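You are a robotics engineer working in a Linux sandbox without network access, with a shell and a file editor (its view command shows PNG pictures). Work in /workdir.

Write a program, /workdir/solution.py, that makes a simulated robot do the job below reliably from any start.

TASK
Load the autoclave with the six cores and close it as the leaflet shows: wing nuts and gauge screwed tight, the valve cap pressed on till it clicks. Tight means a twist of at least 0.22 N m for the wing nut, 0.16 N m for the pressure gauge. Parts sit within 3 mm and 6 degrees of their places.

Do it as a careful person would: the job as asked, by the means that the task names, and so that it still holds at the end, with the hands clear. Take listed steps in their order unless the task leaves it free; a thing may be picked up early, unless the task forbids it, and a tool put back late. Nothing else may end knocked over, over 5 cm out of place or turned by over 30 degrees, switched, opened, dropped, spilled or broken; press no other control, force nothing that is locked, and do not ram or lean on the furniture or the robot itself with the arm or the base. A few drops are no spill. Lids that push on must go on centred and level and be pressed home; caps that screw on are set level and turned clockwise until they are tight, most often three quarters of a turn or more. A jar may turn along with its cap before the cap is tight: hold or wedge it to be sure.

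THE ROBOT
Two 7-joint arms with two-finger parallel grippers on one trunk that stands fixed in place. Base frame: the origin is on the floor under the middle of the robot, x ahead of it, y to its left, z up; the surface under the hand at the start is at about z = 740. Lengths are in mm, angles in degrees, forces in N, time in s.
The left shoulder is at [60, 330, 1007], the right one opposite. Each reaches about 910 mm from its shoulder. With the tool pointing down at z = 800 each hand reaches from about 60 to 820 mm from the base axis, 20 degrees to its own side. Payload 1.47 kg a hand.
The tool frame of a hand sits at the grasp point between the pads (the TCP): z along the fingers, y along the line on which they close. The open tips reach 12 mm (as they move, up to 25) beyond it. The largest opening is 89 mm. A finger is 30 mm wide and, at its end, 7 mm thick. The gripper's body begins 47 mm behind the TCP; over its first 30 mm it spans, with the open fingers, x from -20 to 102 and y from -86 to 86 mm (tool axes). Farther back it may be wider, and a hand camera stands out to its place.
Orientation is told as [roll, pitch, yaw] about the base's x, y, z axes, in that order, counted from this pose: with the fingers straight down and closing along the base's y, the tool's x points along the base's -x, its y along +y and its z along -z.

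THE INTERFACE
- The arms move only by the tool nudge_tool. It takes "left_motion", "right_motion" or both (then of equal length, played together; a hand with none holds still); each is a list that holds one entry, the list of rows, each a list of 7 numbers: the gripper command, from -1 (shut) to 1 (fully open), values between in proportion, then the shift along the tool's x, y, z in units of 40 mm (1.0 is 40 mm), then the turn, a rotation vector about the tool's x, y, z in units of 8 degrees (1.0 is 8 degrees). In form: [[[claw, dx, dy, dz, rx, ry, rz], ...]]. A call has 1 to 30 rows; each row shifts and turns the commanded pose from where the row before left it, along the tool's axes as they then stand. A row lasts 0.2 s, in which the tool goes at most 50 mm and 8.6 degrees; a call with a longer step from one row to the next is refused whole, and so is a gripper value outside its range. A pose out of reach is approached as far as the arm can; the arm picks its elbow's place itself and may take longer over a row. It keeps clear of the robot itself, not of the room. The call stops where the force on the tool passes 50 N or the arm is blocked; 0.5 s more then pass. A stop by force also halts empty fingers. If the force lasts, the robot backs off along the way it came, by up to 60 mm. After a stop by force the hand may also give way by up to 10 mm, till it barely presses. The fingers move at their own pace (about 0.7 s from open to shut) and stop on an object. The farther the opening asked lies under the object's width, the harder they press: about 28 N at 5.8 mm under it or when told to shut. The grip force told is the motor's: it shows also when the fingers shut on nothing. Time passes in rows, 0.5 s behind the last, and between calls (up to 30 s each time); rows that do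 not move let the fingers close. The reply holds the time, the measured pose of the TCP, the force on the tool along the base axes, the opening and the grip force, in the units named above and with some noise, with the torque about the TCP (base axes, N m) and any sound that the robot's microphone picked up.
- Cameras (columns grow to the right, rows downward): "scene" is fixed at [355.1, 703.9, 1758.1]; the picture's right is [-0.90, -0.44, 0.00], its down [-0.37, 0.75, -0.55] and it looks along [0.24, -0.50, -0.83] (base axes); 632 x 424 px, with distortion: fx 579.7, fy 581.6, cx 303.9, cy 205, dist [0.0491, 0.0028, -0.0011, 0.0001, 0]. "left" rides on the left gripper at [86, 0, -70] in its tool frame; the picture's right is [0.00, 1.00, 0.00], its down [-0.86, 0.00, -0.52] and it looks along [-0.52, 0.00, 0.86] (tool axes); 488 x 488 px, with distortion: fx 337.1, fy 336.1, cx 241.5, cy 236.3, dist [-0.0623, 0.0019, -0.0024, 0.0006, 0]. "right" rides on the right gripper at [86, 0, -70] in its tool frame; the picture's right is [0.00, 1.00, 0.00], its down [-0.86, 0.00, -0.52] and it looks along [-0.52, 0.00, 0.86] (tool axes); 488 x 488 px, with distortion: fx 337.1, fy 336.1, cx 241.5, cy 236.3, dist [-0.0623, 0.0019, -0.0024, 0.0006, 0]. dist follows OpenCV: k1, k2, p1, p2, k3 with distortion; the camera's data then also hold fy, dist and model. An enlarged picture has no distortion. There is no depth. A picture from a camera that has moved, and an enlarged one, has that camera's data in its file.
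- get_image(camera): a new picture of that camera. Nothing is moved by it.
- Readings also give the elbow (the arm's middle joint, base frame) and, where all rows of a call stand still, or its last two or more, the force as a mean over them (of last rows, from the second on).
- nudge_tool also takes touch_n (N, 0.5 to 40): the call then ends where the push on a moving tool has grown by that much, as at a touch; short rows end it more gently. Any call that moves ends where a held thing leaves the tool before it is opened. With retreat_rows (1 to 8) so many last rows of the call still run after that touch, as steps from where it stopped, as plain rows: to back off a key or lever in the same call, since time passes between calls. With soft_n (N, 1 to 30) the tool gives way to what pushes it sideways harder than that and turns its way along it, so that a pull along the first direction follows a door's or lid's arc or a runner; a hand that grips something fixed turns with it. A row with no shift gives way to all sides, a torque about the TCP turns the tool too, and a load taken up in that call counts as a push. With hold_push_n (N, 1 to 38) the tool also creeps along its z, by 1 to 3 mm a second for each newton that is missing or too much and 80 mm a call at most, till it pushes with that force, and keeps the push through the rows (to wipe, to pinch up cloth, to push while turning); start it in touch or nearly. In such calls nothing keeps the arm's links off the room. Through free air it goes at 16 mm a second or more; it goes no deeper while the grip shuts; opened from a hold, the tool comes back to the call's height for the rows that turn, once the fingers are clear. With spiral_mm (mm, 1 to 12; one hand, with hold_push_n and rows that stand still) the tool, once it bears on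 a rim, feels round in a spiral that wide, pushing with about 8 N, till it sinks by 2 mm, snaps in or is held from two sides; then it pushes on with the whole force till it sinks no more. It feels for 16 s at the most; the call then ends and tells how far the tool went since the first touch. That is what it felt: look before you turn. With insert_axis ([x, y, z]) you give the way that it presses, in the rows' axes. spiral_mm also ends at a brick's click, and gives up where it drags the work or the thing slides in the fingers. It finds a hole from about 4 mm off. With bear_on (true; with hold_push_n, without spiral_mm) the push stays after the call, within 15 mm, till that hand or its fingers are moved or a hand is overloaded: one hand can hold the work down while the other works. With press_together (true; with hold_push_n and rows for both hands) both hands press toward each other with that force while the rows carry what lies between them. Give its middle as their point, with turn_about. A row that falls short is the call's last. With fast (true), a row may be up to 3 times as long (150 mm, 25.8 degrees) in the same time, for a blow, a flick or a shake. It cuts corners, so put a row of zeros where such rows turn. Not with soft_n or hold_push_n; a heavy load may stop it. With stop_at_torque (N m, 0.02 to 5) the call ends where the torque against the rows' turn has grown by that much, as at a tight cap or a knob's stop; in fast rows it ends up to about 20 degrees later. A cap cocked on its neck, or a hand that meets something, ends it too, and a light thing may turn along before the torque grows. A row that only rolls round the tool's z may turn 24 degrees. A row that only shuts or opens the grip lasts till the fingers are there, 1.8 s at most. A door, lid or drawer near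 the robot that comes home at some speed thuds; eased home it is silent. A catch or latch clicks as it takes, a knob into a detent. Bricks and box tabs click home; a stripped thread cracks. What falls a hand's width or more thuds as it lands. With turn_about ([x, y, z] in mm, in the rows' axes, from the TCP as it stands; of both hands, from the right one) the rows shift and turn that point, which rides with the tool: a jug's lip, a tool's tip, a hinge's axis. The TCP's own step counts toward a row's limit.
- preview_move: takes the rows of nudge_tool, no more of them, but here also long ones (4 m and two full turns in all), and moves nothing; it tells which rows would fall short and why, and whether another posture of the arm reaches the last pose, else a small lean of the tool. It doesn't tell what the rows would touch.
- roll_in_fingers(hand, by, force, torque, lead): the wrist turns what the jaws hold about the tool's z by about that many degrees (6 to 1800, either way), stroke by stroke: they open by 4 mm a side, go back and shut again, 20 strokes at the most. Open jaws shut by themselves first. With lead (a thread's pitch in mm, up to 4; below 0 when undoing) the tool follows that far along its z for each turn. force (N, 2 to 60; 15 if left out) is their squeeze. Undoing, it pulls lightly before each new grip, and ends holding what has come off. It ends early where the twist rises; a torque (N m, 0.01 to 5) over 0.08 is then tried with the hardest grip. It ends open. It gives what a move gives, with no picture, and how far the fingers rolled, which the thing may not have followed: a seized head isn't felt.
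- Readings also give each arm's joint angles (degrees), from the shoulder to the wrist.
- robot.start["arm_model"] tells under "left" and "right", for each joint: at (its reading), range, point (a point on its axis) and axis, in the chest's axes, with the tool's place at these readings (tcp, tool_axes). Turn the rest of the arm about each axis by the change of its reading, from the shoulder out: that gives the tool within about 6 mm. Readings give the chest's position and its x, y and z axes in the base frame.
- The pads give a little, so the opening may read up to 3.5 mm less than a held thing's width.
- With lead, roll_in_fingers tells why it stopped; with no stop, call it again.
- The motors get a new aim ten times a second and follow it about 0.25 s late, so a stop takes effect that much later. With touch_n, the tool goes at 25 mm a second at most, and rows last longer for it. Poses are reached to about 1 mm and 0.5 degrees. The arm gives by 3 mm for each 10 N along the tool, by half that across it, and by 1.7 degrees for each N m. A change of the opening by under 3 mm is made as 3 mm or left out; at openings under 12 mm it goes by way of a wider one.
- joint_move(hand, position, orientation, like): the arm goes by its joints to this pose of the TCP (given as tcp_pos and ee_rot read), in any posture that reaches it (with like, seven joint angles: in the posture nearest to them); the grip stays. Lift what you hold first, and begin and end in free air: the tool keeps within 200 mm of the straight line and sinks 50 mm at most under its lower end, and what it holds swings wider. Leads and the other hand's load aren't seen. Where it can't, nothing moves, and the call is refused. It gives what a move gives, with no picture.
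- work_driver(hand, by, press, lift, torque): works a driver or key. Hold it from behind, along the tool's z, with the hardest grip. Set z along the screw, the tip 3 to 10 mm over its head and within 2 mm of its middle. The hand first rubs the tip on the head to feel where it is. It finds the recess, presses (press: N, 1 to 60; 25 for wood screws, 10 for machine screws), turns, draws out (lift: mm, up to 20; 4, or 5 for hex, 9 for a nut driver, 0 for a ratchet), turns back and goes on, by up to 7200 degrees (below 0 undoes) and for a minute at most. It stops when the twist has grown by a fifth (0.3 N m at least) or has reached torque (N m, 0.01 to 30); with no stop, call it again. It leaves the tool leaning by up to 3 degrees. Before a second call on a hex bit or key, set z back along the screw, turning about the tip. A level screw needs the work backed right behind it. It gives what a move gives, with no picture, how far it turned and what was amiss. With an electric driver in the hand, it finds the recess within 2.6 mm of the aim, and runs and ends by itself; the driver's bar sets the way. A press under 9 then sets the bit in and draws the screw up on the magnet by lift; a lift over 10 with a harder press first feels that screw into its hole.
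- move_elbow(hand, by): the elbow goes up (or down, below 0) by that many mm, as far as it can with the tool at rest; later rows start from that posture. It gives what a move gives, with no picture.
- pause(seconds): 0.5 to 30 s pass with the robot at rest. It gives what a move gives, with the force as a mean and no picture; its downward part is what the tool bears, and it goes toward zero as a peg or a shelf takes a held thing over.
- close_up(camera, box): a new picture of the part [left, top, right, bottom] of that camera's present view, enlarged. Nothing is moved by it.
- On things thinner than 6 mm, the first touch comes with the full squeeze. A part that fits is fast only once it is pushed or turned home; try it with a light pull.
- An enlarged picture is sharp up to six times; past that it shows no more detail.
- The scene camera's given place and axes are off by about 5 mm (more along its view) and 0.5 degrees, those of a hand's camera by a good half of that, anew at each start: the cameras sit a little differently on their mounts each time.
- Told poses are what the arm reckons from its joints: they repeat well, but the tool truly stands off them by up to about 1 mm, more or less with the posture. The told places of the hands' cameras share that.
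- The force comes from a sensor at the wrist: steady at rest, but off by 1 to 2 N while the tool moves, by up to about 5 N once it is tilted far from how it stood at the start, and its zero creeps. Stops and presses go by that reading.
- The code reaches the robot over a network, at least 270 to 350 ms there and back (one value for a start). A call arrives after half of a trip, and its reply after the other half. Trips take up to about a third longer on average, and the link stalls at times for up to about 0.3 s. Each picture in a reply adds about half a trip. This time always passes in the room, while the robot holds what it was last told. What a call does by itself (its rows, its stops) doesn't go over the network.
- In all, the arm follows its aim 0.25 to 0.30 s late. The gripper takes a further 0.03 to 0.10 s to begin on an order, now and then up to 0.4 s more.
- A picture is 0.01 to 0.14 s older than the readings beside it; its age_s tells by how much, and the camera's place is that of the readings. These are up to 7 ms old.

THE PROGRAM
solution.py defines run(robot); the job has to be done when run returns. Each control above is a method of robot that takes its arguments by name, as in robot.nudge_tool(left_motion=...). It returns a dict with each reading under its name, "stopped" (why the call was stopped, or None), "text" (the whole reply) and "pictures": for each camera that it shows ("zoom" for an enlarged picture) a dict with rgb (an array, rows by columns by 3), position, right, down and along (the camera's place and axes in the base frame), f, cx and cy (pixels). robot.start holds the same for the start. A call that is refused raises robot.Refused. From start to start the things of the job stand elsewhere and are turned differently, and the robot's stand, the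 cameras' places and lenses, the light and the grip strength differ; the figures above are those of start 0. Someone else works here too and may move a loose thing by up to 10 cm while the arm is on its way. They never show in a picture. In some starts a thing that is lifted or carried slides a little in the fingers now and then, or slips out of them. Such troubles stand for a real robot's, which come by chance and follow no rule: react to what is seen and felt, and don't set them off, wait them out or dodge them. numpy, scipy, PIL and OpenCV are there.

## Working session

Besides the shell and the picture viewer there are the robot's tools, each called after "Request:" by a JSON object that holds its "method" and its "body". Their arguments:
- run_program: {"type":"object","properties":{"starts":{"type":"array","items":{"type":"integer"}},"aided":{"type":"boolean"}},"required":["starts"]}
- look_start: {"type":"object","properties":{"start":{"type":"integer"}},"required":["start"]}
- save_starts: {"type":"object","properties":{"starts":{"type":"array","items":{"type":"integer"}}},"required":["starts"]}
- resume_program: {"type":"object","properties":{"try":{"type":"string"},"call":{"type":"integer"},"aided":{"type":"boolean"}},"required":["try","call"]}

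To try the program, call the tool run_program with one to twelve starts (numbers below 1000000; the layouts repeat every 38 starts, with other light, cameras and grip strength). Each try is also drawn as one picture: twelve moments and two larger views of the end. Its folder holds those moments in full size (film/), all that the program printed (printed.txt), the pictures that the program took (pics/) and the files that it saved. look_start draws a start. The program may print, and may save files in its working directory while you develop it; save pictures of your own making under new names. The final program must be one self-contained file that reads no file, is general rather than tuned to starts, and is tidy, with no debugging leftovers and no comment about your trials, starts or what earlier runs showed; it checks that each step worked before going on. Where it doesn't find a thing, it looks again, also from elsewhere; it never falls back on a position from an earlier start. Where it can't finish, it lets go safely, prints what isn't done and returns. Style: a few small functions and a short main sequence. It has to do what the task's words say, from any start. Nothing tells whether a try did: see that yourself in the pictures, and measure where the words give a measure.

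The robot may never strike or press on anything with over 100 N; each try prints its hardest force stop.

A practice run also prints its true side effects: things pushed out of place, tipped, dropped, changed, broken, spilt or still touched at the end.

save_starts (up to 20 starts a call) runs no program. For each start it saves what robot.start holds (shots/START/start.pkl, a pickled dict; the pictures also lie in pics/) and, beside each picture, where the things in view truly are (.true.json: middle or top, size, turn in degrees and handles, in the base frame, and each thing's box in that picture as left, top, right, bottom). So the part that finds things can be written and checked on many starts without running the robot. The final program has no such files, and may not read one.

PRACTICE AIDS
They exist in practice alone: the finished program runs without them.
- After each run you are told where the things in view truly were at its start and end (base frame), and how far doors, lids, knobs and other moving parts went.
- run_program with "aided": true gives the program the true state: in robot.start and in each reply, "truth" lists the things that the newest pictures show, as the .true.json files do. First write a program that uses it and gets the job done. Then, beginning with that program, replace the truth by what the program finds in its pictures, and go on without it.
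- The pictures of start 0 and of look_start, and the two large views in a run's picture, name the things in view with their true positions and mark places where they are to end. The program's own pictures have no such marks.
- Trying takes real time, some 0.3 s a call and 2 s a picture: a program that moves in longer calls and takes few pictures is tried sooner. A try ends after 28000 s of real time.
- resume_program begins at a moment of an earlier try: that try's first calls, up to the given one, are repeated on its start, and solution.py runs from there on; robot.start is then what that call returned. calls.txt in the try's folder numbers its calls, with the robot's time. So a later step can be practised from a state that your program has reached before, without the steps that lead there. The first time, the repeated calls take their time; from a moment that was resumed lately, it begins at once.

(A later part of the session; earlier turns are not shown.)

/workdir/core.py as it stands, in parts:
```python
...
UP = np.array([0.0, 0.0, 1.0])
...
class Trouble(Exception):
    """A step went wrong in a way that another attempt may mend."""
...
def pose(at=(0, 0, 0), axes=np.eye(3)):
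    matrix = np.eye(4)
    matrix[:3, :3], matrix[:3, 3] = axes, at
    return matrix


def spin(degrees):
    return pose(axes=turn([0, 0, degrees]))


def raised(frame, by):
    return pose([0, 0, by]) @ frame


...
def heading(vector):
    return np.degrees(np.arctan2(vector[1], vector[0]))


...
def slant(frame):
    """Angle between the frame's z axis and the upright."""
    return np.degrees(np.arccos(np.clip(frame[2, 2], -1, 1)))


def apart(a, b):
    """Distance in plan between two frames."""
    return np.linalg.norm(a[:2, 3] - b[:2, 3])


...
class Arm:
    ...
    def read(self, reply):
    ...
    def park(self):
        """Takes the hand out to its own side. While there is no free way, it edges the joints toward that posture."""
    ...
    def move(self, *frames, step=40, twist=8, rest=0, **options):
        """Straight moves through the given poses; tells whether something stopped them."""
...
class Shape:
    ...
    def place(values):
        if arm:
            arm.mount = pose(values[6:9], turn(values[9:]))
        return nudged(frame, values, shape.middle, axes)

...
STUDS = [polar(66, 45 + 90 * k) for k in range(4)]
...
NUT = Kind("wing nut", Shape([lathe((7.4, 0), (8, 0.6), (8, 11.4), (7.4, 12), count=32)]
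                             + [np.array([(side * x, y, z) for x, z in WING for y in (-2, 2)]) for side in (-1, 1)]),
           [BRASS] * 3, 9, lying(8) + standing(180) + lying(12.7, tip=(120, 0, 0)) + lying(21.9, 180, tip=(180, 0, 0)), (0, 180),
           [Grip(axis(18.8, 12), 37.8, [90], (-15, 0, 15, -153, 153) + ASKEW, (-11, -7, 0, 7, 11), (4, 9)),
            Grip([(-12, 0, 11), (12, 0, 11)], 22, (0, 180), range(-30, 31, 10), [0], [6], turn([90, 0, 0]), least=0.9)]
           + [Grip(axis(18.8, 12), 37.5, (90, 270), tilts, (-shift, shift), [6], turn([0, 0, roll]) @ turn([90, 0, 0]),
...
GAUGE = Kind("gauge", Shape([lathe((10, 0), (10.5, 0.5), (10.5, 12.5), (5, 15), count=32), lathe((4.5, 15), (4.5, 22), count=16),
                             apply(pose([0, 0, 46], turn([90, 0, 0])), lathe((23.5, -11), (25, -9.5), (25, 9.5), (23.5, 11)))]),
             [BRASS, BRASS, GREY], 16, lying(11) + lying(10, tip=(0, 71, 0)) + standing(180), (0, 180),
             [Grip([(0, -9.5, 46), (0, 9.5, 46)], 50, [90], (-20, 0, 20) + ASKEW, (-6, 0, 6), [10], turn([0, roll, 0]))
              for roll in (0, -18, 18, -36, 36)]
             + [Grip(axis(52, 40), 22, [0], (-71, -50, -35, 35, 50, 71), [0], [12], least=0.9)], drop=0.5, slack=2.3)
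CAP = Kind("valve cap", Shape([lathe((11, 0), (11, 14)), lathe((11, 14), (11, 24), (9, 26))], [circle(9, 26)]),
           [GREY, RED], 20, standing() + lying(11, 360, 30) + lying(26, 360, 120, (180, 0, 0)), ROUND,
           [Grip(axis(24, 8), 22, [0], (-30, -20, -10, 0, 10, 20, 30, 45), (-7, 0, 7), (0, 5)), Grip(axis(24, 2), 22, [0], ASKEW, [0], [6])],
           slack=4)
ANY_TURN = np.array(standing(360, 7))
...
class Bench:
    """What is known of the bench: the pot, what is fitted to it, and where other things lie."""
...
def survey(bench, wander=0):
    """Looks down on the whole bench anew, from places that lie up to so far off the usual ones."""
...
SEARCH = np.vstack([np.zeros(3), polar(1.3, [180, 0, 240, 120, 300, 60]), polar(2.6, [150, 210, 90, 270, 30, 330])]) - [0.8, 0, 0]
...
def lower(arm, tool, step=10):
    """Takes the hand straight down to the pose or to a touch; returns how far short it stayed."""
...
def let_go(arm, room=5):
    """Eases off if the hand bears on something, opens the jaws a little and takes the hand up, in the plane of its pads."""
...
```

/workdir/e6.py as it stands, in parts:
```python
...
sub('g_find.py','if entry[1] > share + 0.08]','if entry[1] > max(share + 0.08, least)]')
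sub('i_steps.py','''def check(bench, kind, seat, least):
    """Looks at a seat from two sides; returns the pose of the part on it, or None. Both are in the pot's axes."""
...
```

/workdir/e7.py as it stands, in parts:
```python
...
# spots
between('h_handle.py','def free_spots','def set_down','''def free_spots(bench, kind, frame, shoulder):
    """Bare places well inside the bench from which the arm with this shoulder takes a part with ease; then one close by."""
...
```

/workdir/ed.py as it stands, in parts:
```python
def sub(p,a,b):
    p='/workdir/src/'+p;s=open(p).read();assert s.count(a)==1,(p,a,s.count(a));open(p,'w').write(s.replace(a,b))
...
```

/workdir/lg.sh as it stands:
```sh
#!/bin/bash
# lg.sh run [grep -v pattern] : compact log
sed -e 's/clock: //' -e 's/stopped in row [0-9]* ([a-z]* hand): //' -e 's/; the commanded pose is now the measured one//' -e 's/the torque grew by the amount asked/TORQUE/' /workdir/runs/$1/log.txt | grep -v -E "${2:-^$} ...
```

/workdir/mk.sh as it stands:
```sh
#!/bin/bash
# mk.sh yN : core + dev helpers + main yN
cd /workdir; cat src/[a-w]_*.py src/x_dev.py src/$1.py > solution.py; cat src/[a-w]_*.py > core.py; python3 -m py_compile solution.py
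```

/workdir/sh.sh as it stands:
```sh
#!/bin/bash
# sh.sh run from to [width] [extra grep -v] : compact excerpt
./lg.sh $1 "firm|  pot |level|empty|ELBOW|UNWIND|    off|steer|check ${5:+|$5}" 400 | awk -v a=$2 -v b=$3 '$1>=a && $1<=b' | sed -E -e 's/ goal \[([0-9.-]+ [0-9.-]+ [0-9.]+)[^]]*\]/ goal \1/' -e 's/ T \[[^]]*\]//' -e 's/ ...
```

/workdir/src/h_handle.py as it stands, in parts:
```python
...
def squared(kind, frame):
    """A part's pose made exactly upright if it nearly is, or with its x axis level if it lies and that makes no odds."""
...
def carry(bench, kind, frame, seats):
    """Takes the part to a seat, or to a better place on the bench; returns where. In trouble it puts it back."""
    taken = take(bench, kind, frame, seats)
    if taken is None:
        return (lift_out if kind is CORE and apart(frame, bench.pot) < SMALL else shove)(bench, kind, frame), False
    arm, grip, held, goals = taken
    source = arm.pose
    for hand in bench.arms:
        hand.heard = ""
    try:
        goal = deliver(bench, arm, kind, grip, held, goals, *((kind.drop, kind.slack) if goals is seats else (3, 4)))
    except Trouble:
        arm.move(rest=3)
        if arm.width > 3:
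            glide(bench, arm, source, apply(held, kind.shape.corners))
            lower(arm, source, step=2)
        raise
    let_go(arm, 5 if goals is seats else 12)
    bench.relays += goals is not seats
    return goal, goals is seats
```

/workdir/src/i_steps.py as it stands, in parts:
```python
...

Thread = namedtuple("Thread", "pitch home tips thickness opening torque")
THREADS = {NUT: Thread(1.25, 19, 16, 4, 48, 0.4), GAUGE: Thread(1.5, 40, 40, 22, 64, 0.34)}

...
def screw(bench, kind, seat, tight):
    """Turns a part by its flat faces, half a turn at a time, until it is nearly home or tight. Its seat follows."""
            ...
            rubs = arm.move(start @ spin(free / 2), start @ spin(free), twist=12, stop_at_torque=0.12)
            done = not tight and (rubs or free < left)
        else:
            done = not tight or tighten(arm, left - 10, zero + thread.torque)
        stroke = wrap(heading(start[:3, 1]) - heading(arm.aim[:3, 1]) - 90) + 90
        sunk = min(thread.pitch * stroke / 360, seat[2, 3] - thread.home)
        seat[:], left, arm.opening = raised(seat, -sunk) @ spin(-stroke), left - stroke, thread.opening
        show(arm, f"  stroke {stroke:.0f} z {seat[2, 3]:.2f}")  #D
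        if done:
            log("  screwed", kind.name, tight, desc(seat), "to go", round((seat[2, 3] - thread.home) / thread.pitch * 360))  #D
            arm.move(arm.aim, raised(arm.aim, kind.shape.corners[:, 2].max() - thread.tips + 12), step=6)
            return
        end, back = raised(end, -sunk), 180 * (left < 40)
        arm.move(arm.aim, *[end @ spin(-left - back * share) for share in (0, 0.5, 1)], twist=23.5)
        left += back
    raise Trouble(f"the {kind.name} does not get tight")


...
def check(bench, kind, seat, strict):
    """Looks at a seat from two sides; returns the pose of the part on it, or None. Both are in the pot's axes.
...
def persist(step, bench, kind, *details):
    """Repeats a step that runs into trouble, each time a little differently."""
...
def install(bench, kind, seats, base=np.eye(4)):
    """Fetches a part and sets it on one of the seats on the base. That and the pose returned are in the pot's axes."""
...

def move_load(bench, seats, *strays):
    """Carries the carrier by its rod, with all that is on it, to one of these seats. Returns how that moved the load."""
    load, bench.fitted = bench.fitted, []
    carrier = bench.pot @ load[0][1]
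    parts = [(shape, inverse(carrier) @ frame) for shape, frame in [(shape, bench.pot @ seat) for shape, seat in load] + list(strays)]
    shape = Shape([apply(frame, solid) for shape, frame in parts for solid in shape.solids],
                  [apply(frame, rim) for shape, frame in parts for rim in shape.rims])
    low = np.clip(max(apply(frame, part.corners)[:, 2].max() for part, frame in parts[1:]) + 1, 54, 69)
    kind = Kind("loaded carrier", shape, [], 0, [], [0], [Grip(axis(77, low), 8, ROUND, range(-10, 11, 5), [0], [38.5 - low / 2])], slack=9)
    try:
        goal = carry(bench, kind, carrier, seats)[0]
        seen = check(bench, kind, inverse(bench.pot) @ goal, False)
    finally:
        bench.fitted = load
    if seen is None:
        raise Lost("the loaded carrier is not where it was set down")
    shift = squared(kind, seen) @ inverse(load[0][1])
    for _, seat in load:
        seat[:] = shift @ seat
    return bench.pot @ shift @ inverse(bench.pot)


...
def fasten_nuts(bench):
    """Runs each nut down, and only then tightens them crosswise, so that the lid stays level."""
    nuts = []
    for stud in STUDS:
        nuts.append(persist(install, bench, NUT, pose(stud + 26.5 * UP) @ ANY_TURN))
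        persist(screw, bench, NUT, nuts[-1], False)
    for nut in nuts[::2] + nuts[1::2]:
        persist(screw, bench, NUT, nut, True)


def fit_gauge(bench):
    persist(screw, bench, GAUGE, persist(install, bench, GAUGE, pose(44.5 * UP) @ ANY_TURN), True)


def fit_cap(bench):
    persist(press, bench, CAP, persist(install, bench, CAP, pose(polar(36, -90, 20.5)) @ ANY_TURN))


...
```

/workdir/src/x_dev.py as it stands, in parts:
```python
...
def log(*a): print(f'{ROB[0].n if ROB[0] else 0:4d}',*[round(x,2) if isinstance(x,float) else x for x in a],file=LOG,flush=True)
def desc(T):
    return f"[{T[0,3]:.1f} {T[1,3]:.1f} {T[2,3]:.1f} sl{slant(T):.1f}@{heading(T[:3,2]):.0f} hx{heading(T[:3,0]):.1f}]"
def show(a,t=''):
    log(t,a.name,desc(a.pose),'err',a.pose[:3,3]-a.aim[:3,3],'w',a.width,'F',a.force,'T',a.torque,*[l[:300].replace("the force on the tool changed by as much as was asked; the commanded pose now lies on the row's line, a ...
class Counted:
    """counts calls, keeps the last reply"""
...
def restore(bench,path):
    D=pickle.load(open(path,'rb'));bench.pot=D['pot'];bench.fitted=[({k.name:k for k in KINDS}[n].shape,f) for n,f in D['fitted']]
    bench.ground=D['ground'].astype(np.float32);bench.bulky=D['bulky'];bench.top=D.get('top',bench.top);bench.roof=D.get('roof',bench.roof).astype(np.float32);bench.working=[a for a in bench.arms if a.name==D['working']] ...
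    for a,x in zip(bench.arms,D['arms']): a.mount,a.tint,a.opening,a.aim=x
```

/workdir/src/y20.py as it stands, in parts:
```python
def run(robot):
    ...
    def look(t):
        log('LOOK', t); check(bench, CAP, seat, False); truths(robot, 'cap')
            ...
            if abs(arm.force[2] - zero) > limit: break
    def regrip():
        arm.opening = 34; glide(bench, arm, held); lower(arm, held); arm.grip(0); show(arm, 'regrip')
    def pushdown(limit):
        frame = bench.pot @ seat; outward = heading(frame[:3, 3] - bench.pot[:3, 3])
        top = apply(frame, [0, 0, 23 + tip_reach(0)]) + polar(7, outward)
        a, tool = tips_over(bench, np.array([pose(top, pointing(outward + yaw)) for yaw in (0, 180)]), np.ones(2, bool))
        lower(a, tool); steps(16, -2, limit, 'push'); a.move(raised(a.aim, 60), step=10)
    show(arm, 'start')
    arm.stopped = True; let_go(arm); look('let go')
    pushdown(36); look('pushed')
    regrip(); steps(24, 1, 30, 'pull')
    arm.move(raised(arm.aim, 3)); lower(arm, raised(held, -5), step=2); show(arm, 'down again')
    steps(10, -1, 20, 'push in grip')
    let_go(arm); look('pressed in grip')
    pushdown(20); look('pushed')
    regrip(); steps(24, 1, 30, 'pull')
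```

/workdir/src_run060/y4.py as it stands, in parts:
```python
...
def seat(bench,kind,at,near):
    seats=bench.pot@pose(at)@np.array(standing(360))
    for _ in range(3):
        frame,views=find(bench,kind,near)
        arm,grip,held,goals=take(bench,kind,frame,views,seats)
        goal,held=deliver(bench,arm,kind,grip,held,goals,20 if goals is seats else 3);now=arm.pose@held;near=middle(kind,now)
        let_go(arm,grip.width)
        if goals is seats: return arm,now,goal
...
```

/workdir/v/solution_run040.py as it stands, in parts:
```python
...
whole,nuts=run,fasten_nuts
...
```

```bash
cd /workdir && cat > t41.py <<'E'
import re,glob,sys
for d in sorted(glob.glob('runs/047_*')+glob.glob('runs/050_*')+glob.glob('runs/059_*')+glob.glob('runs/060_*')):
    L=open(d+'/log.txt').read().split('\n')
    S=[i for i,l in enumerate(L) if '!! heard: snap' in l]
    C=[i for i,l in enumerate(L) if 'check valve cap' in l]
    if not S: continue
    sets=[l for l in L[:C[-1]] if '  set:' in l];s=sets[-1];n=int(s.split()[0])
    m=re.search(r'gap (\S+) part \[\S+ \S+ (\S+) sl([\d.]+).* (left|right) \[\S+ \S+ \S+ sl([\d.]+).* w (\S+) F \[(.*?)\]',s)
    c=re.search(r'cap \[(\S+) (\S+) (\S+)',L[C[-1]])
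    k=int(L[S[-1]].split()[0])-n
    print(f"{k:3d}",d[5:],'gap',m[1],'sl',m[3],'tool',m[5],'w',m[6],'F',m[7].split()[-1],'| z',c[3],'xy',c[1],c[2])
E
python3 t41.py | sort -n
```

```text
  2 047_start14 gap 1.0 sl 0.2 tool 159.9 w 21.7 F 1. | z 21.9 xy 0.3 -36.4
  2 047_start16 gap 0.7 sl 0.3 tool 170.4 w 21.6 F 0.5 | z 21.2 xy -0.6 -36.3
  2 047_start17 gap 0.2 sl 0.2 tool 170.0 w 22.0 F 1.3 | z 21.4 xy 0.5 -35.9
  2 050_start41 gap 0.7 sl 0.3 tool 170.1 w 21.4 F 0.6 | z 21.7 xy -0.5 -36.4
  2 050_start49 gap 0.6 sl 0.7 tool 170.1 w 21.6 F 0.2 | z 21.6 xy -0.2 -35.7
  2 050_start56 gap 0.7 sl 0.2 tool 149.6 w 22.1 F 3.1 | z 21.3 xy -1.0 -36.1
  2 059_start86 gap 1.3 sl 0.1 tool 170.1 w 21.7 F -0.5 | z 21.6 xy -0.1 -36.2
  2 059_start93 gap 0.0 sl 0.5 tool 170.6 w 21.4 F 0.7 | z 20.6 xy -0.5 -36.2
  2 060_start131 gap 0.7 sl 0.3 tool 170.4 w 21.8 F 0.4 | z 21.7 xy -0.5 -35.8
  2 060_start20 gap 0.5 sl 0.6 tool 169.8 w 22.0 F 1.6 | z 21.8 xy -0.2 -36.2
  2 060_start21 gap 1.3 sl 0.2 tool 169.8 w 21.6 F 4.3 | z 21.1 xy -0.6 -36.4
 16 047_start15 gap 0.4 sl 0.2 tool 170.5 w 21.5 F 0.5 | z 21.0 xy -0.5 -35.9
 16 050_start45 gap 0.8 sl 0.2 tool 179.2 w 22.0 F 1.9 | z 21.2 xy 0.4 -35.9
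 16 059_start91 gap 0.1 sl 0.3 tool 170.3 w 21.6 F -0.3 | z 21.0 xy -0.9 -36.6
 17 059_start92 gap 0.5 sl 0.1 tool 166.6 w 21.6 F 0.1 | z 21.1 xy -0.4 -36.1
 17 059_start94 gap 0.8 sl 0.4 tool 149.7 w 21.8 F 0.4 | z 21.6 xy 0.1 -36.2
 18 050_start42 gap 0.7 sl 0.2 tool 169.8 w 21.6 F 0.9 | z 21.8 xy 0.5 -35.2
 18 059_start81 gap 0.1 sl 0.1 tool 179.2 w 21.6 F 0.4 | z 21.4 xy -0.3 -35.3
 19 047_start2 gap 0.5 sl 0.3 tool 170.7 w 21.5 F -0.6 | z 21.9 xy -0.7 -35.9
 19 047_start5 gap 0.5 sl 0.4 tool 170.6 w 21.6 F -0.2 | z 21.8 xy 0.1 -35.4
 19 059_start83 gap 0.4 sl 0.3 tool 170.9 w 21.6 F -0.5 | z 21.3 xy -0.6 -35.5
 19 060_start116 gap 0.6 sl 0.4 tool 179.6 w 21.7 F 1.4 | z 21.4 xy -0.4 -35.4
 19 060_start122 gap 1.0 sl 0.5 tool 169.6 w 21.6 F 1.2 | z 21.8 xy -0.6 -36.3
 19 060_start22 gap 0.5 sl 0.2 tool 169.8 w 22.1 F 0.3 | z 21.6 xy 0.5 -35.5
 19 060_start25 gap 1.0 sl 0.4 tool 169.6 w 21.6 F 1.2 | z 21.3 xy -0.5 -35.4
 20 047_start47 gap 0.6 sl 0.4 tool 171.1 w 21.8 F -1.3 | z 21.4 xy 0.2 -35.3
 20 047_start8 gap -0.0 sl 0.2 tool 179.4 w 21.6 F 1.2 | z 21.5 xy -0.4 -35.2
 20 050_start1 gap 0.6 sl 0.3 tool 159.7 w 22.0 F 0.9 | z 21.4 xy -0.3 -36.6
 20 050_start50 gap 0.7 sl 0.2 tool 170.9 w 21.5 F 0.3 | z 21.8 xy -0.4 -35.3
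 20 050_start57 gap -0.1 sl 0.3 tool 170.9 w 21.5 F 0.4 | z 21.6 xy -0.3 -35.9
 20 050_start6 gap 1.3 sl 0.1 tool 149.8 w 21.5 F 3.3 | z 22.1 xy -0.7 -35.9
 20 059_start123 gap 0.3 sl 0.1 tool 170.8 w 21.7 F 1.9 | z 21.5 xy -0.8 -36.0
 20 059_start78 gap 0.6 sl 0.4 tool 170.7 w 21.6 F 1.6 | z 21.7 xy -0.3 -36.1
 20 059_start90 gap 0.4 sl 0.6 tool 159.9 w 21.6 F 1. | z 21.7 xy -0.4 -36.3
 20 060_start132 gap 0.7 sl 0.5 tool 125.7 w 21.6 F 1.2 | z 21.5 xy -0.7 -36.2
 20 060_start23 gap 0.2 sl 0.3 tool 170.7 w 21.6 F -1.7 | z 21.8 xy -0.9 -35.6
 20 060_start24 gap 0.6 sl 0.5 tool 174.7 w 21.6 F 0.7 | z 21.8 xy -0.3 -35.5
 21 047_start10 gap 1.0 sl 0.3 tool 171.1 w 21.6 F 0.8 | z 21.1 xy -0.9 -36.2
 21 050_start13 gap 0.9 sl 0.7 tool 127.5 w 22.0 F 0.8 | z 21.8 xy -1.0 -35.7
 21 050_start38 gap 0.6 sl 0.4 tool 169.6 w 21.6 F 1.1 | z 21.3 xy -0.4 -35.6
 21 060_start27 gap 0.5 sl 0.2 tool 178.6 w 21.7 F 0.9 | z 22.1 xy -1.0 -35.8
 22 059_start95 gap 1.4 sl 0.5 tool 159.5 w 21.6 F 0.7 | z 21.4 xy -0.2 -36.1
 25 060_start26 gap 1.8 sl 0.2 tool 150.1 w 21.6 F 0.8 | z 21.5 xy -0.7 -36.3
```

```bash
cd /workdir && python3 - <<'E'
s=open('src/y20.py').read()
s=s[:s.index("    show(arm, 'start')")]+'''    show(arm, 'start')
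    arm.move(raised(arm.aim, 2.5), rest=1); let_go(arm); look('let go')
    pushdown(20); look('pushed')
    for k in range(5):
        regrip(); arm.move(raised(arm.aim, 20), step=2); show(arm, 'pulled')
        arm.move(raised(arm.aim, -1), rest=1)
        for off in SEARCH:
            tool = pose(off + [0.8, 0, 0]) @ held
            if lower(arm, raised(tool, -5), step=2) < 8: break
            arm.move(raised(arm.aim, 5))
        show(arm, 'down again')
        arm.move(raised(arm.aim, 2.5), rest=1); let_go(arm)
        pushdown(16)
    look('end')
'''
open('src/y20.py','w').write(s)
E
./mk.sh y20
```

```text
(no output)
```

Request:
{"method": "resume_program", "body": {"try": "060_start131", "call": 1393}}

```text
start 131: the program ran to its end; ended at 3788 s after 366 calls; force stops 0; side effects: none; picture: runs/062_start131/film.png
truly, at the start (base frame, mm): lower carrier middle [743.0, 12.0, 779.0], turned 0.0 degrees; core shelf middle [372.0, -52.0, 754.0], turned -45.0 degrees; concrete core middle [614.0, 487.0, 752.0], turned -127.0 degrees; concrete core middle [362.0, 340.0, 752.0], turned 166.0 degrees; concrete core middle [631.0, 161.0, 752.0], turned -150.0 degrees; concrete core middle [411.0, 489.0, 752.0], turned 97.0 degrees; concrete core middle [416.0, 160.0, 752.0], turned -145.0 degrees; concrete core middle [546.0, 458.0, 752.0], turned -94.0 degrees; red seal middle [516.0, 247.0, 744.0], turned 97.0 degrees; autoclave lid middle [641.0, -181.0, 760.0], turned 81.0 degrees; thick washer middle [395.0, -165.0, 757.0], turned -90.0 degrees; thick washer middle [395.0, -215.0, 757.0], turned -90.0 degrees; thick washer middle [395.0, -265.0, 757.0], turned -90.0 degrees; thick washer middle [395.0, -315.0, 757.0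], turned -90.0 degrees; wing nut middle [492.0, -409.0, 748.0], turned -148.0 degrees; wing nut middle [708.0, -413.0, 748.0], turned -143.0 degrees
truly, at the end (base frame, mm): autoclave lid middle [548.0, 10.0, 868.0], turned -90.0 degrees; thick washer middle [595.0, -36.0, 856.0], turned -115.0 degrees; thick washer middle [502.0, -37.0, 856.0], turned 68.0 degrees; thick washer middle [594.0, 57.0, 856.0], turned 141.0 degrees; thick washer middle [501.0, 56.0, 856.0], turned 22.0 degrees; wing nut middle [595.0, 57.0, 869.0], turned -88.0 degrees; wing nut middle [595.0, -37.0, 869.0], turned 6.0 degrees; wing nut middle [501.0, -37.0, 870.0], turned -30.0 degrees; wing nut middle [501.0, 57.0, 869.0], turned -82.0 degrees; pressure gauge middle [548.0, 10.0, 915.0], turned -173.0 degrees; valve cap middle [548.0, -26.0, 874.0], turned 144.0 degrees; parts board middle [423.0, -240.0, 749.0], turned -90.0 degrees; wooden holder middle [598.0, -355.0, 749.0], turned -90.0 degrees
```

```bash
cd /workdir; grep -vE "  pot |level|    off|ELBOW|UNWIND|miss|regrip" runs/062_start131/log.txt | sed -E -e 's/ T \[[^]]*\]//' -e 's/err \[[^]]*\]//' -e 's/ seat \[[^]]*\]//' -e 's/ None$//' -e 's/ sl17.*//' | cut -c1-150 | awk '/^ *[0-9]+ (push|pull) /{ $1=""; printf "%s;", $0; n=1; next} {if(n)print ""; n=0; print}' | sed -E 's/; (push|pull)( in grip)? /; /g; s/ w [0-9.]+//g'
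```

```text
   0 start right [543.3 -36.8 895.5
   4 LOOK let go
  12   check valve cap [-0.7 -36.2 21.6 sl0.2@-145 hx3.7] 0.9
 push 911.1 F 3.0; 911.0 F 6.3;
  21    !! heard: snap
 push 910.0 F 8.9; 910.0 F 11.9; 909.9 F 15.3; 909.9 F 18.5; 909.9 F 21.9;
  26 LOOK pushed
  34   check valve cap [-0.7 -35.7 20.5 sl0.2@-148 hx-0.2] 0.86
  40    !! heard: pop
  40 pulled right [542.5 -36.7 915.2
  44 down again right [543.1 -36.3 896.5
 push 911.3 F 2.7; 911.3 F 5.9; 910.9 F 8.6;
  57    !! heard: snap
 push 910.1 F 10.0; 910.1 F 13.0; 910.1 F 16.0;
  66    !! heard: pop
  66 pulled right [544.1 -37.6 915.2
 114 down again right [543.8 -36.0 908.6 sl169.9@65 hx64.8]  F [-1.   0.  -0.4] clock: 3375.7
 push 911.3 F 2.9; 911.2 F 5.9; 910.8 F 8.5;
 129    !! heard: snap
 push 910.2 F 10.7; 910.2 F 13.7; 910.2 F 16.8;
 139    !! heard: pop
 139 pulled right [542.9 -37.0 916.3
 192 down again right [544.2 -35.5 909.4
 push 911.2 F 2.9;
 204    !! heard: snap
 push 910.0 F 5.3; 910.0 F 7.7; 910.0 F 10.8; 910.0 F 13.8; 910.0 F 16.9;
 216    !! heard: pop
 216 pulled right [541.9 -36.3 914.5
 266 down again right [544.6 -35.5 909.7
 push 911.3 F 2.5; 911.2 F 5.1; 911.0 F 8.1;
 281    !! heard: snap
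 push 910.2 F 10.2; 910.2 F 13.4; 910.2 F 16.6;
 291    !! heard: pop
 291 pulled right [542.7 -36.9 915.5
 342 down again right [544.3 -35.9 907.8
 350    !! heard: snap
 push 911.2 F 3.1; 911.1 F 6.2; 911.1 F 9.2; 911.1 F 12.3; 911.1 F 15.4; 911.1 F 18.3;
 358 LOOK end
 366   check valve cap [-0.2 -36.0 21.8 sl0.2@-106 hx2.5] 0.79
```

```bash
cd /workdir && python3 - <<'E'
from ed import *
sub('h_handle.py','''    let_go(arm, 5 if goals is seats else 12)
''','''    if kind is CAP and goals is seats:
        arm.move(raised(arm.aim, 2.5), rest=1)  # opening jaws could snap it on short of home
    let_go(arm, 5 if goals is seats else 12)
''')
sub('i_steps.py','''Thread = namedtuple("Thread", "pitch home tips thickness opening torque")
THREADS = {NUT: Thread(1.25, 19, 16, 4, 48, 0.4), GAUGE: Thread(1.5, 40, 40, 22, 64, 0.34)}''',
'''Thread = namedtuple("Thread", "pitch start home tips thickness opening torque")
THREADS = {NUT: Thread(1.25, 26.5, 19, 16, 4, 48, 0.4), GAUGE: Thread(1.5, 44.5, 40, 40, 22, 64, 0.34)}''')
sub('i_steps.py','''        if done:
            log("  screwed"''','''        if done and tight and seat[2, 3] > thread.home + 2.5:
            raise Trouble(f"the {kind.name} jams before it is down")
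        if done:
            log("  screwed"''')
sub('i_steps.py','''def move_load(bench, seats, *strays):''','''def start_thread(bench, kind, place):
    """Sets a threaded part on its thread at this place in plan; returns its seat."""
    return install(bench, kind, pose([*place[:2], THREADS[kind].start]) @ ANY_TURN)


def fasten(bench, kind, seat, tight):
    """Screws a part down. After trouble it first sees how the part stands, and fetches it anew if it has come off."""
    if bench.doubt:
        bench.fitted = [entry for entry in bench.fitted if entry[1] is not seat]
        seen = check(bench, kind, seat, True)
        if seen is None or slant(seen) > 5 or apart(seen, seat) > 2.8:
            seen = start_thread(bench, kind, seat[:3, 3])
            bench.fitted.pop()
        seat[:] = squared(kind, seen)
        bench.fitted.append((kind.shape, seat))
    screw(bench, kind, seat, tight)


def move_load(bench, seats, *strays):''')
sub('i_steps.py','''        nuts.append(persist(install, bench, NUT, pose(stud + 26.5 * UP) @ ANY_TURN))
        persist(screw, bench, NUT, nuts[-1], False)''','''        nuts.append(persist(start_thread, bench, NUT, stud))
        persist(fasten, bench, NUT, nuts[-1], False)''')
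sub('i_steps.py','persist(screw, bench, NUT, nut, True)','persist(fasten, bench, NUT, nut, True)')
sub('i_steps.py','''    persist(screw, bench, GAUGE, persist(install, bench, GAUGE, pose(44.5 * UP) @ ANY_TURN), True)''',
'''    persist(fasten, bench, GAUGE, persist(start_thread, bench, GAUGE, (0, 0)), True)''')
E
ls runs/060_start122/bench*.pkl | sort -V | tr '\n' ' '; grep -n "check washer" runs/060_start122/log.txt | cut -c1-60; python3 - <<'E'
import pickle
for n in (640,):pass
E
```

```text
runs/060_start122/bench113.pkl runs/060_start122/bench155.pkl runs/060_start122/bench206.pkl runs/060_start122/bench244.pkl runs/060_start122/bench284.pkl runs/060_start122/bench323.pkl runs/060_start122/bench359.pkl runs/060_start122/bench395.pkl runs/060_start122/bench432.pkl runs/060_start122/bench471.pkl runs/060_start122/bench515.pkl runs/060_start122/bench556.pkl runs/060_start122/bench599.pkl runs/060_start122/bench635.pkl runs/060_start122/bench698.pkl runs/060_start122/bench805.pkl runs/060_start122/bench950.pkl runs/060_start122/bench1038.pkl runs/060_start122/bench1297.pkl runs/060_start122/bench1386.pkl 305: 515   check washer [47.2 47.3 14.2 sl0.1@19 hx2.6] seat
330: 556   check washer [-46.7 46.5 14.1 sl0.2@166 hx1.7] se
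359: 599   check washer [-47.1 -46.6 14.7 sl0.2@-103 hx2.2] 
382: 635   check washer [47.2 -46.9 14.0 sl0.1@77 hx-1.0] se
```

```bash
cd /workdir && python3 - <<'E'
from ed import *
sub('i_steps.py','''        if seen is None or slant(seen) > 5 or apart(seen, seat) > 2.8:
            seen = start_thread(bench, kind, seat[:3, 3])
            bench.fitted.pop()
        seat[:] = squared(kind, seen)
''','''        if seen is None:
            seen = start_thread(bench, kind, seat[:3, 3])
            bench.fitted.pop()
        seat[:] = pose(seen[:3, 3]) @ spin(heading(seen[:3, 0]))
''')
E
cat > src/y21.py <<'E'


def run(robot):
    """sabotaged screwing: wrong yaw, then a nut that is not there"""
    robot = Counted(robot); bench = Bench(robot)
    restore(bench, '/workdir/runs/060_start122/bench698.pkl')
    for a in bench.arms: a.aim = a.pose
    try:
        survey(bench)
        first = bench.fitted[-1][1]; log('true', desc(first)); first[:] = first @ spin(80)
        persist(fasten, bench, NUT, first, False)
        ghost = pose(STUDS[1] + 26.5 * UP); bench.fitted.append((NUT.shape, ghost))
        persist(fasten, bench, NUT, ghost, False)
        first[:] = first @ spin(-80)
        persist(fasten, bench, NUT, first, True)
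        log('DONE', [desc(f) for _, f in bench.fitted[-3:]], len(bench.fitted))
        fit_gauge(bench); fit_cap(bench)
    except Lost as e:
        log('LOST', e)
    bench.working.park()
E
./mk.sh y21
```

```text
(no output)
```

Request:
{"method": "resume_program", "body": {"try": "060_start122", "call": 698}}

```text
start 122: the program ran to its end; ended at 2981 s after 692 calls; force stops 0; side effects: none; picture: runs/063_start122/film.png
truly, at the start (base frame, mm): lower carrier middle [585.0, 128.0, 779.0], turned 3.0 degrees; core shelf middle [386.0, 127.0, 754.0], turned 115.0 degrees; concrete core middle [347.0, 234.0, 752.0], turned 177.0 degrees; concrete core middle [472.0, 252.0, 752.0], turned -65.0 degrees; concrete core middle [401.0, 302.0, 752.0], turned -17.0 degrees; concrete core middle [413.0, 386.0, 752.0], turned -114.0 degrees; concrete core middle [687.0, 124.0, 752.0], turned 30.0 degrees; concrete core middle [335.0, 314.0, 752.0], turned -166.0 degrees; red seal middle [649.0, 374.0, 744.0], turned -89.0 degrees; autoclave lid middle [525.0, -246.0, 760.0], turned -175.0 degrees; thick washer middle [337.0, -191.0, 757.0], turned -94.0 degrees; thick washer middle [333.0, -241.0, 757.0], turned -94.0 degrees; thick washer middle [329.0, -291.0, 757.0], turned -94.0 degrees; thick washer middle [326.0, -341.0, 757.0], turned -94.0 degrees; wing nut middle [392.0, -26.0, 748.0], turned -8.0 degrees; wing nut middle [685.0, -232.0, 748.0], turned 52.0 degrees
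truly, at the end (base frame, mm): lower carrier middle [498.0, -40.0, 799.0], turned 30.0 degrees; core shelf middle [498.0, -41.0, 808.0], turned -90.0 degrees; concrete core middle [526.0, -41.0, 776.0], turned -34.0 degrees; concrete core middle [484.0, -65.0, 810.0], turned 134.0 degrees; concrete core middle [483.0, -17.0, 776.0], turned -10.0 degrees; concrete core middle [526.0, -40.0, 810.0], turned -19.0 degrees; concrete core middle [484.0, -17.0, 810.0], turned -54.0 degrees; concrete core middle [485.0, -64.0, 776.0], turned -162.0 degrees; red seal middle [497.0, -40.0, 844.0], turned 160.0 degrees; autoclave lid middle [499.0, -40.0, 869.0], turned -90.0 degrees; thick washer middle [452.0, 6.0, 857.0], turned -27.0 degrees; thick washer middle [545.0, -86.0, 857.0], turned 172.0 degrees; thick washer middle [452.0, -87.0, 858.0], turned 139.0 degrees; thick washer middle [545.0, 6.0, 856.0], turned -125.0 degrees; wing nut middle [451.0, 7.0, 877.0], turned 55.0 degrees; wing nut middle [545.0, 7.0, 869.0], turned 137.0 degrees
```

```bash
cd /workdir; grep -E "TROUBLE|LOST|DONE|true|check|screwed|!!|plan|set:|stroke" runs/063_start122/log.txt | grep -v "stroke 1[78]" | sed -E -e 's/ T \[[^]]*\]//' -e 's/err \[[^]]*\]//' -e 's/ seat \[[^]]*\]//' -e 's/ (part|tool) \[.*//' -e 's/ (left|right) \[.* w / w /' | cut -c1-170
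```

```text
  31 true [46.3 46.7 26.5 sl0.0@0 hx98.5]
  37 TROUBLE the jaws have missed the wing nut
  48   check wing nut [46.4 47.2 26.3 sl0.2@26 hx-80.9] 0.75
  55   stroke 154 z 25.78 w 4.4 F [-0.7 -0.9 -0.1] clock: 1442.7
  88   stroke 92 z 19.21 w 4.4 F [ 2.3  1.7 -0.2] clock: 1546.6
  88   screwed wing nut False [46.4 47.2 19.2 sl0.0@0 hx32.5] to go 60
  94 TROUBLE the jaws have missed the wing nut
 105   check wing nut [-46.6 46.1 18.1 sl0.1@155 hx68.4] 0.23
 113   check wing nut [-47.8 43.8 25.0 sl0.2@74 hx70.5] 0.25
 170 plan wing nut left cost 2.78 of 13 relay [345.0 -95.0 740.0 sl0.0@0 hx0.0]
 192 TROUBLE the hand's move was cut short
 204   check wing nut [-46.0 43.5 23.5 sl0.3@102 hx48.0] 0.25
 213   check wing nut [-45.9 43.3 24.1 sl0.2@121 hx48.5] 0.26
 221 plan wing nut left cost 2.91 of 17 relay [345.0 -95.0 740.0 sl0.0@0 hx0.0]
 241 TROUBLE the hand's move was cut short
 253   check wing nut [-49.7 43.6 24.1 sl0.1@117 hx62.3] 0.24
 262   check wing nut [-49.7 43.8 24.2 sl0.1@97 hx63.2] 0.24
 270 plan wing nut left cost 2.57 of 18 relay [345.0 -95.0 740.0 sl0.0@0 hx0.0]
 291 TROUBLE the hand's move was cut short
 303   check wing nut [-50.5 44.5 19.7 sl0.0@131 hx36.7] 0.23
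 312   check wing nut [-50.1 47.6 23.7 sl0.1@13 hx157.4] 0.22
 320 plan wing nut left cost 2.84 of 20 relay [345.0 -95.0 740.0 sl0.0@0 hx0.0]
 341 TROUBLE the hand's move was cut short
 354   check wing nut [-43.9 42.8 23.6 sl22.7@111 hx23.8] 0.31
 362   check wing nut [-43.8 42.9 23.9 sl21.5@108 hx25.2] 0.31
 370 plan wing nut left cost 2.88 of 22 relay [345.0 -50.0 740.0 sl0.0@0 hx0.0]
 389   set: rise -3.0 gap -1.0
 402 plan wing nut left cost 0.02 of 100 direct
 420   set: rise -3.0 gap -0.5
 433   check wing nut [-47.0 46.6 26.9 sl0.4@-87 hx55.5] 0.87
 440   stroke 0 z 26.50 w 4.4 F [ 2.09 -1.12 -0.3 ] clock: 2417.9
 440   screwed wing nut False [-47.0 46.6 26.5 sl0.0@0 hx55.5] to go 2160
 448 TROUBLE the jaws have missed the wing nut
 459   check wing nut [46.4 46.7 19.0 sl0.1@20 hx32.7] 0.9
 470   stroke 150 z 19.00 w 4.4 F [ 6.8 -0.4 -0.1] clock: 2499.0
 513   stroke 146 z 19.00 w 4.8 F [ 0.33 -0.52  0.  ] clock: 2589.4
 513   screwed wing nut True [46.4 46.7 19.0 sl0.0@0 hx96.7] to go 0
 514 DONE ['[47.2 -46.9 14.0 sl0.0@0 hx-1.0]', '[-47.0 46.6 26.5 sl0.0@0 hx55.5]', '[46.4 46.7 19.0 sl0.0@0 hx96.7]'] 16
 544 plan gauge right cost 1.52 of 197 relay [435.0 -500.0 740.0 sl0.0@0 hx0.0]
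 560   set: rise -3.0 gap 0.6
 572 plan gauge right cost 0.0 of 85 direct
 588   set: rise -3.0 gap 1.1
 600   check gauge [0.9 0.5 45.5 sl1.2@82 hx-9.8] 0.86
 607   stroke 47 z 44.30 w 22.0 F [-1.8  3.4  1. ] clock: 2787.2
 625   stroke 73 z 40.25 w 22.0 F [0.6 1.2 0.8] clock: 2841.3
 631   stroke 62 z 40.00 w 22.0 F [-0.06 -0.16  0.96] clock: 2863.8
 631   screwed gauge True [0.9 0.5 40.0 sl0.0@0 hx-11.9] to go 0
 638 plan valve cap right cost 0.36 of 53 direct
 656   set: rise -3.0 gap 12.5
 662   set: rise -3.0 gap 12.1
 668   set: rise -3.0 gap 1.0
 680   check valve cap [0.3 -36.0 22.9 sl0.7@51 hx-1.4] 0.87
 687    !! heard: snap
```

```bash
cd /workdir && ls && wc src/*.py && ./sh.sh 063_start122 160 200
```

```text
__pycache__
ck.sh
core.py
d1.py
d2.py
d3.py
dv.py
dvo.py
e1.py
e2.py
e3.py
e4.py
e5.py
e6.py
e7.py
ed.py
final.sh
lg.sh
m1.py
m10.py
m11.py
m12.py
m2.py
m3.py
m4.py
m5.py
m6.py
m7.py
m8.py
m9.py
mk.sh
mont.py
off.py
pics
runs
rv.py
rz.py
sh.sh
shots
solution.py
src
src_bak5
src_ctx14
src_run033
src_run038
src_run041
src_run047
src_run050
src_run059
src_run060
st.py
start0
sv.py
t1.py
t10.py
t11.py
t12.py
t13.py
t14.py
t15.py
t16.py
t17.py
t18.py
t19.py
t2.py
t20.py
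t21.py
t22.py
t23.py
t24.py
t25.py
t26.py
t27.py
t28.py
t29.py
t3.py
t30.py
t31.py
t32.py
t33.py
t34.py
t35.py
t36.py
t37.py
t38.py
t39.py
t4.py
t40.py
t41.py
t5.py
t6.py
t7.py
t8.py
t9.py
tr.sh
truth.py
v
vis.py
    76    229   1893 src/a_head.py
   141    881   7970 src/b_arm.py
    88    527   4368 src/c_view.py
   162   1106   8935 src/d_fit.py
   128   1216   8683 src/e_parts.py
   164   1078   8617 src/f_room.py
   202   1433  11052 src/g_find.py
   352   2700  19731 src/h_handle.py
   287   1801  13612 src/i_steps.py
    21     51   1018 src/x1.py
    19     37   1149 src/x2.py
    19     46    984 src/x3.py
    21     30   1303 src/x4.py
    23     38   1915 src/x5.py
    10     20    976 src/x6.py
    32     67   1924 src/x7.py
    59    173   3193 src/x_base.py
    39    190   2877 src/x_dev.py
    45    120   3056 src/x_exp.py
    13     16    470 src/y1.py
    14     34    557 src/y10.py
    46     85   2982 src/y11.py
    18     35    723 src/y12.py
    14     28    468 src/y13.py
     7      6    181 src/y14.py
    30    122   1175 src/y15.py
    25     91    854 src/y16.py
    60    333   3026 src/y17.py
    32    142   1293 src/y18.py
    31    156   1461 src/y19.py
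    11     22    488 src/y2.py
    38    207   1867 src/y20.py
    20     86    822 src/y21.py
    20     39   1368 src/y3.py
    40     89   2518 src/y4.py
    51    130   3093 src/y5.py
    51    133   3057 src/y6.py
     9     31    391 src/y7.py
    13     33    527 src/y8.py
     5      4     54 src/y9.py
  2436  13565 130631 total
 167 inspect wing nut [ 351.51 -107.72 747.23] score 0.82 [358.7 -110.1 748.0 sl90.0@-75 hx15.0]
 170 fit [357.3 -110.2 747.6 sl91.6@-72 hx17.8] 0.83
 170 plan wing nut left cost 2.78 of 13 relay [345.0 -95.0 740.0 sl0.0@0 hx0.0] tool [362.4 -134.8 766.4 sl170.6@28 hx-71.7] in part [-3.2 -19.4 24.3 sl90.0@82 hx54.5]
 175 hover [356.2 -109.7 747.5 sl91.0@-73 hx16.7] 0.58
 179 miss [-0.67 -0.54 1.23]
 181 shut left [359.6 -136.3 768.0 sl171.0@27 hx-72.2] err [-1.47 -2.04 2.86] w 38.4 F [-1.97 0.51 5.25] 1801.4
 183 BLOCKED [ 62.9 27.7 15.9 112.3 -61.7 76.6 122. ] left [337.2 -86.3 844.9 sl125.6@27 hx-3.5] w 38.4 F [ 0. 0.2 -0.5] 1807.7 left hand out of reach, approached as far as the arm can: row 
 184 BLOCKED [ 62.9 27.9 15.9 112.1 -61.7 76.7 122. ] left [337.0 -87.4 844.5 sl125.7@27 hx-3.6] w 38.4 F [ 0.3 0.2 -0.6] 1808.9 left hand out of reach, approached as far as the arm can: row
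 187 BLOCKED [ 37.2 31.5 48.3 113.3 -77.8 95. 144. ] left [350.2 -84.1 897.7 sl117.3@23 hx27.4] w 38.4 F [ 0.5 -0.2 -0.5] 1820.7 left hand out of reach, approached as far as the arm can: row
 192 miss [ 0.9 -1.1 0. ]
 192 TROUBLE the hand's move was cut short
```

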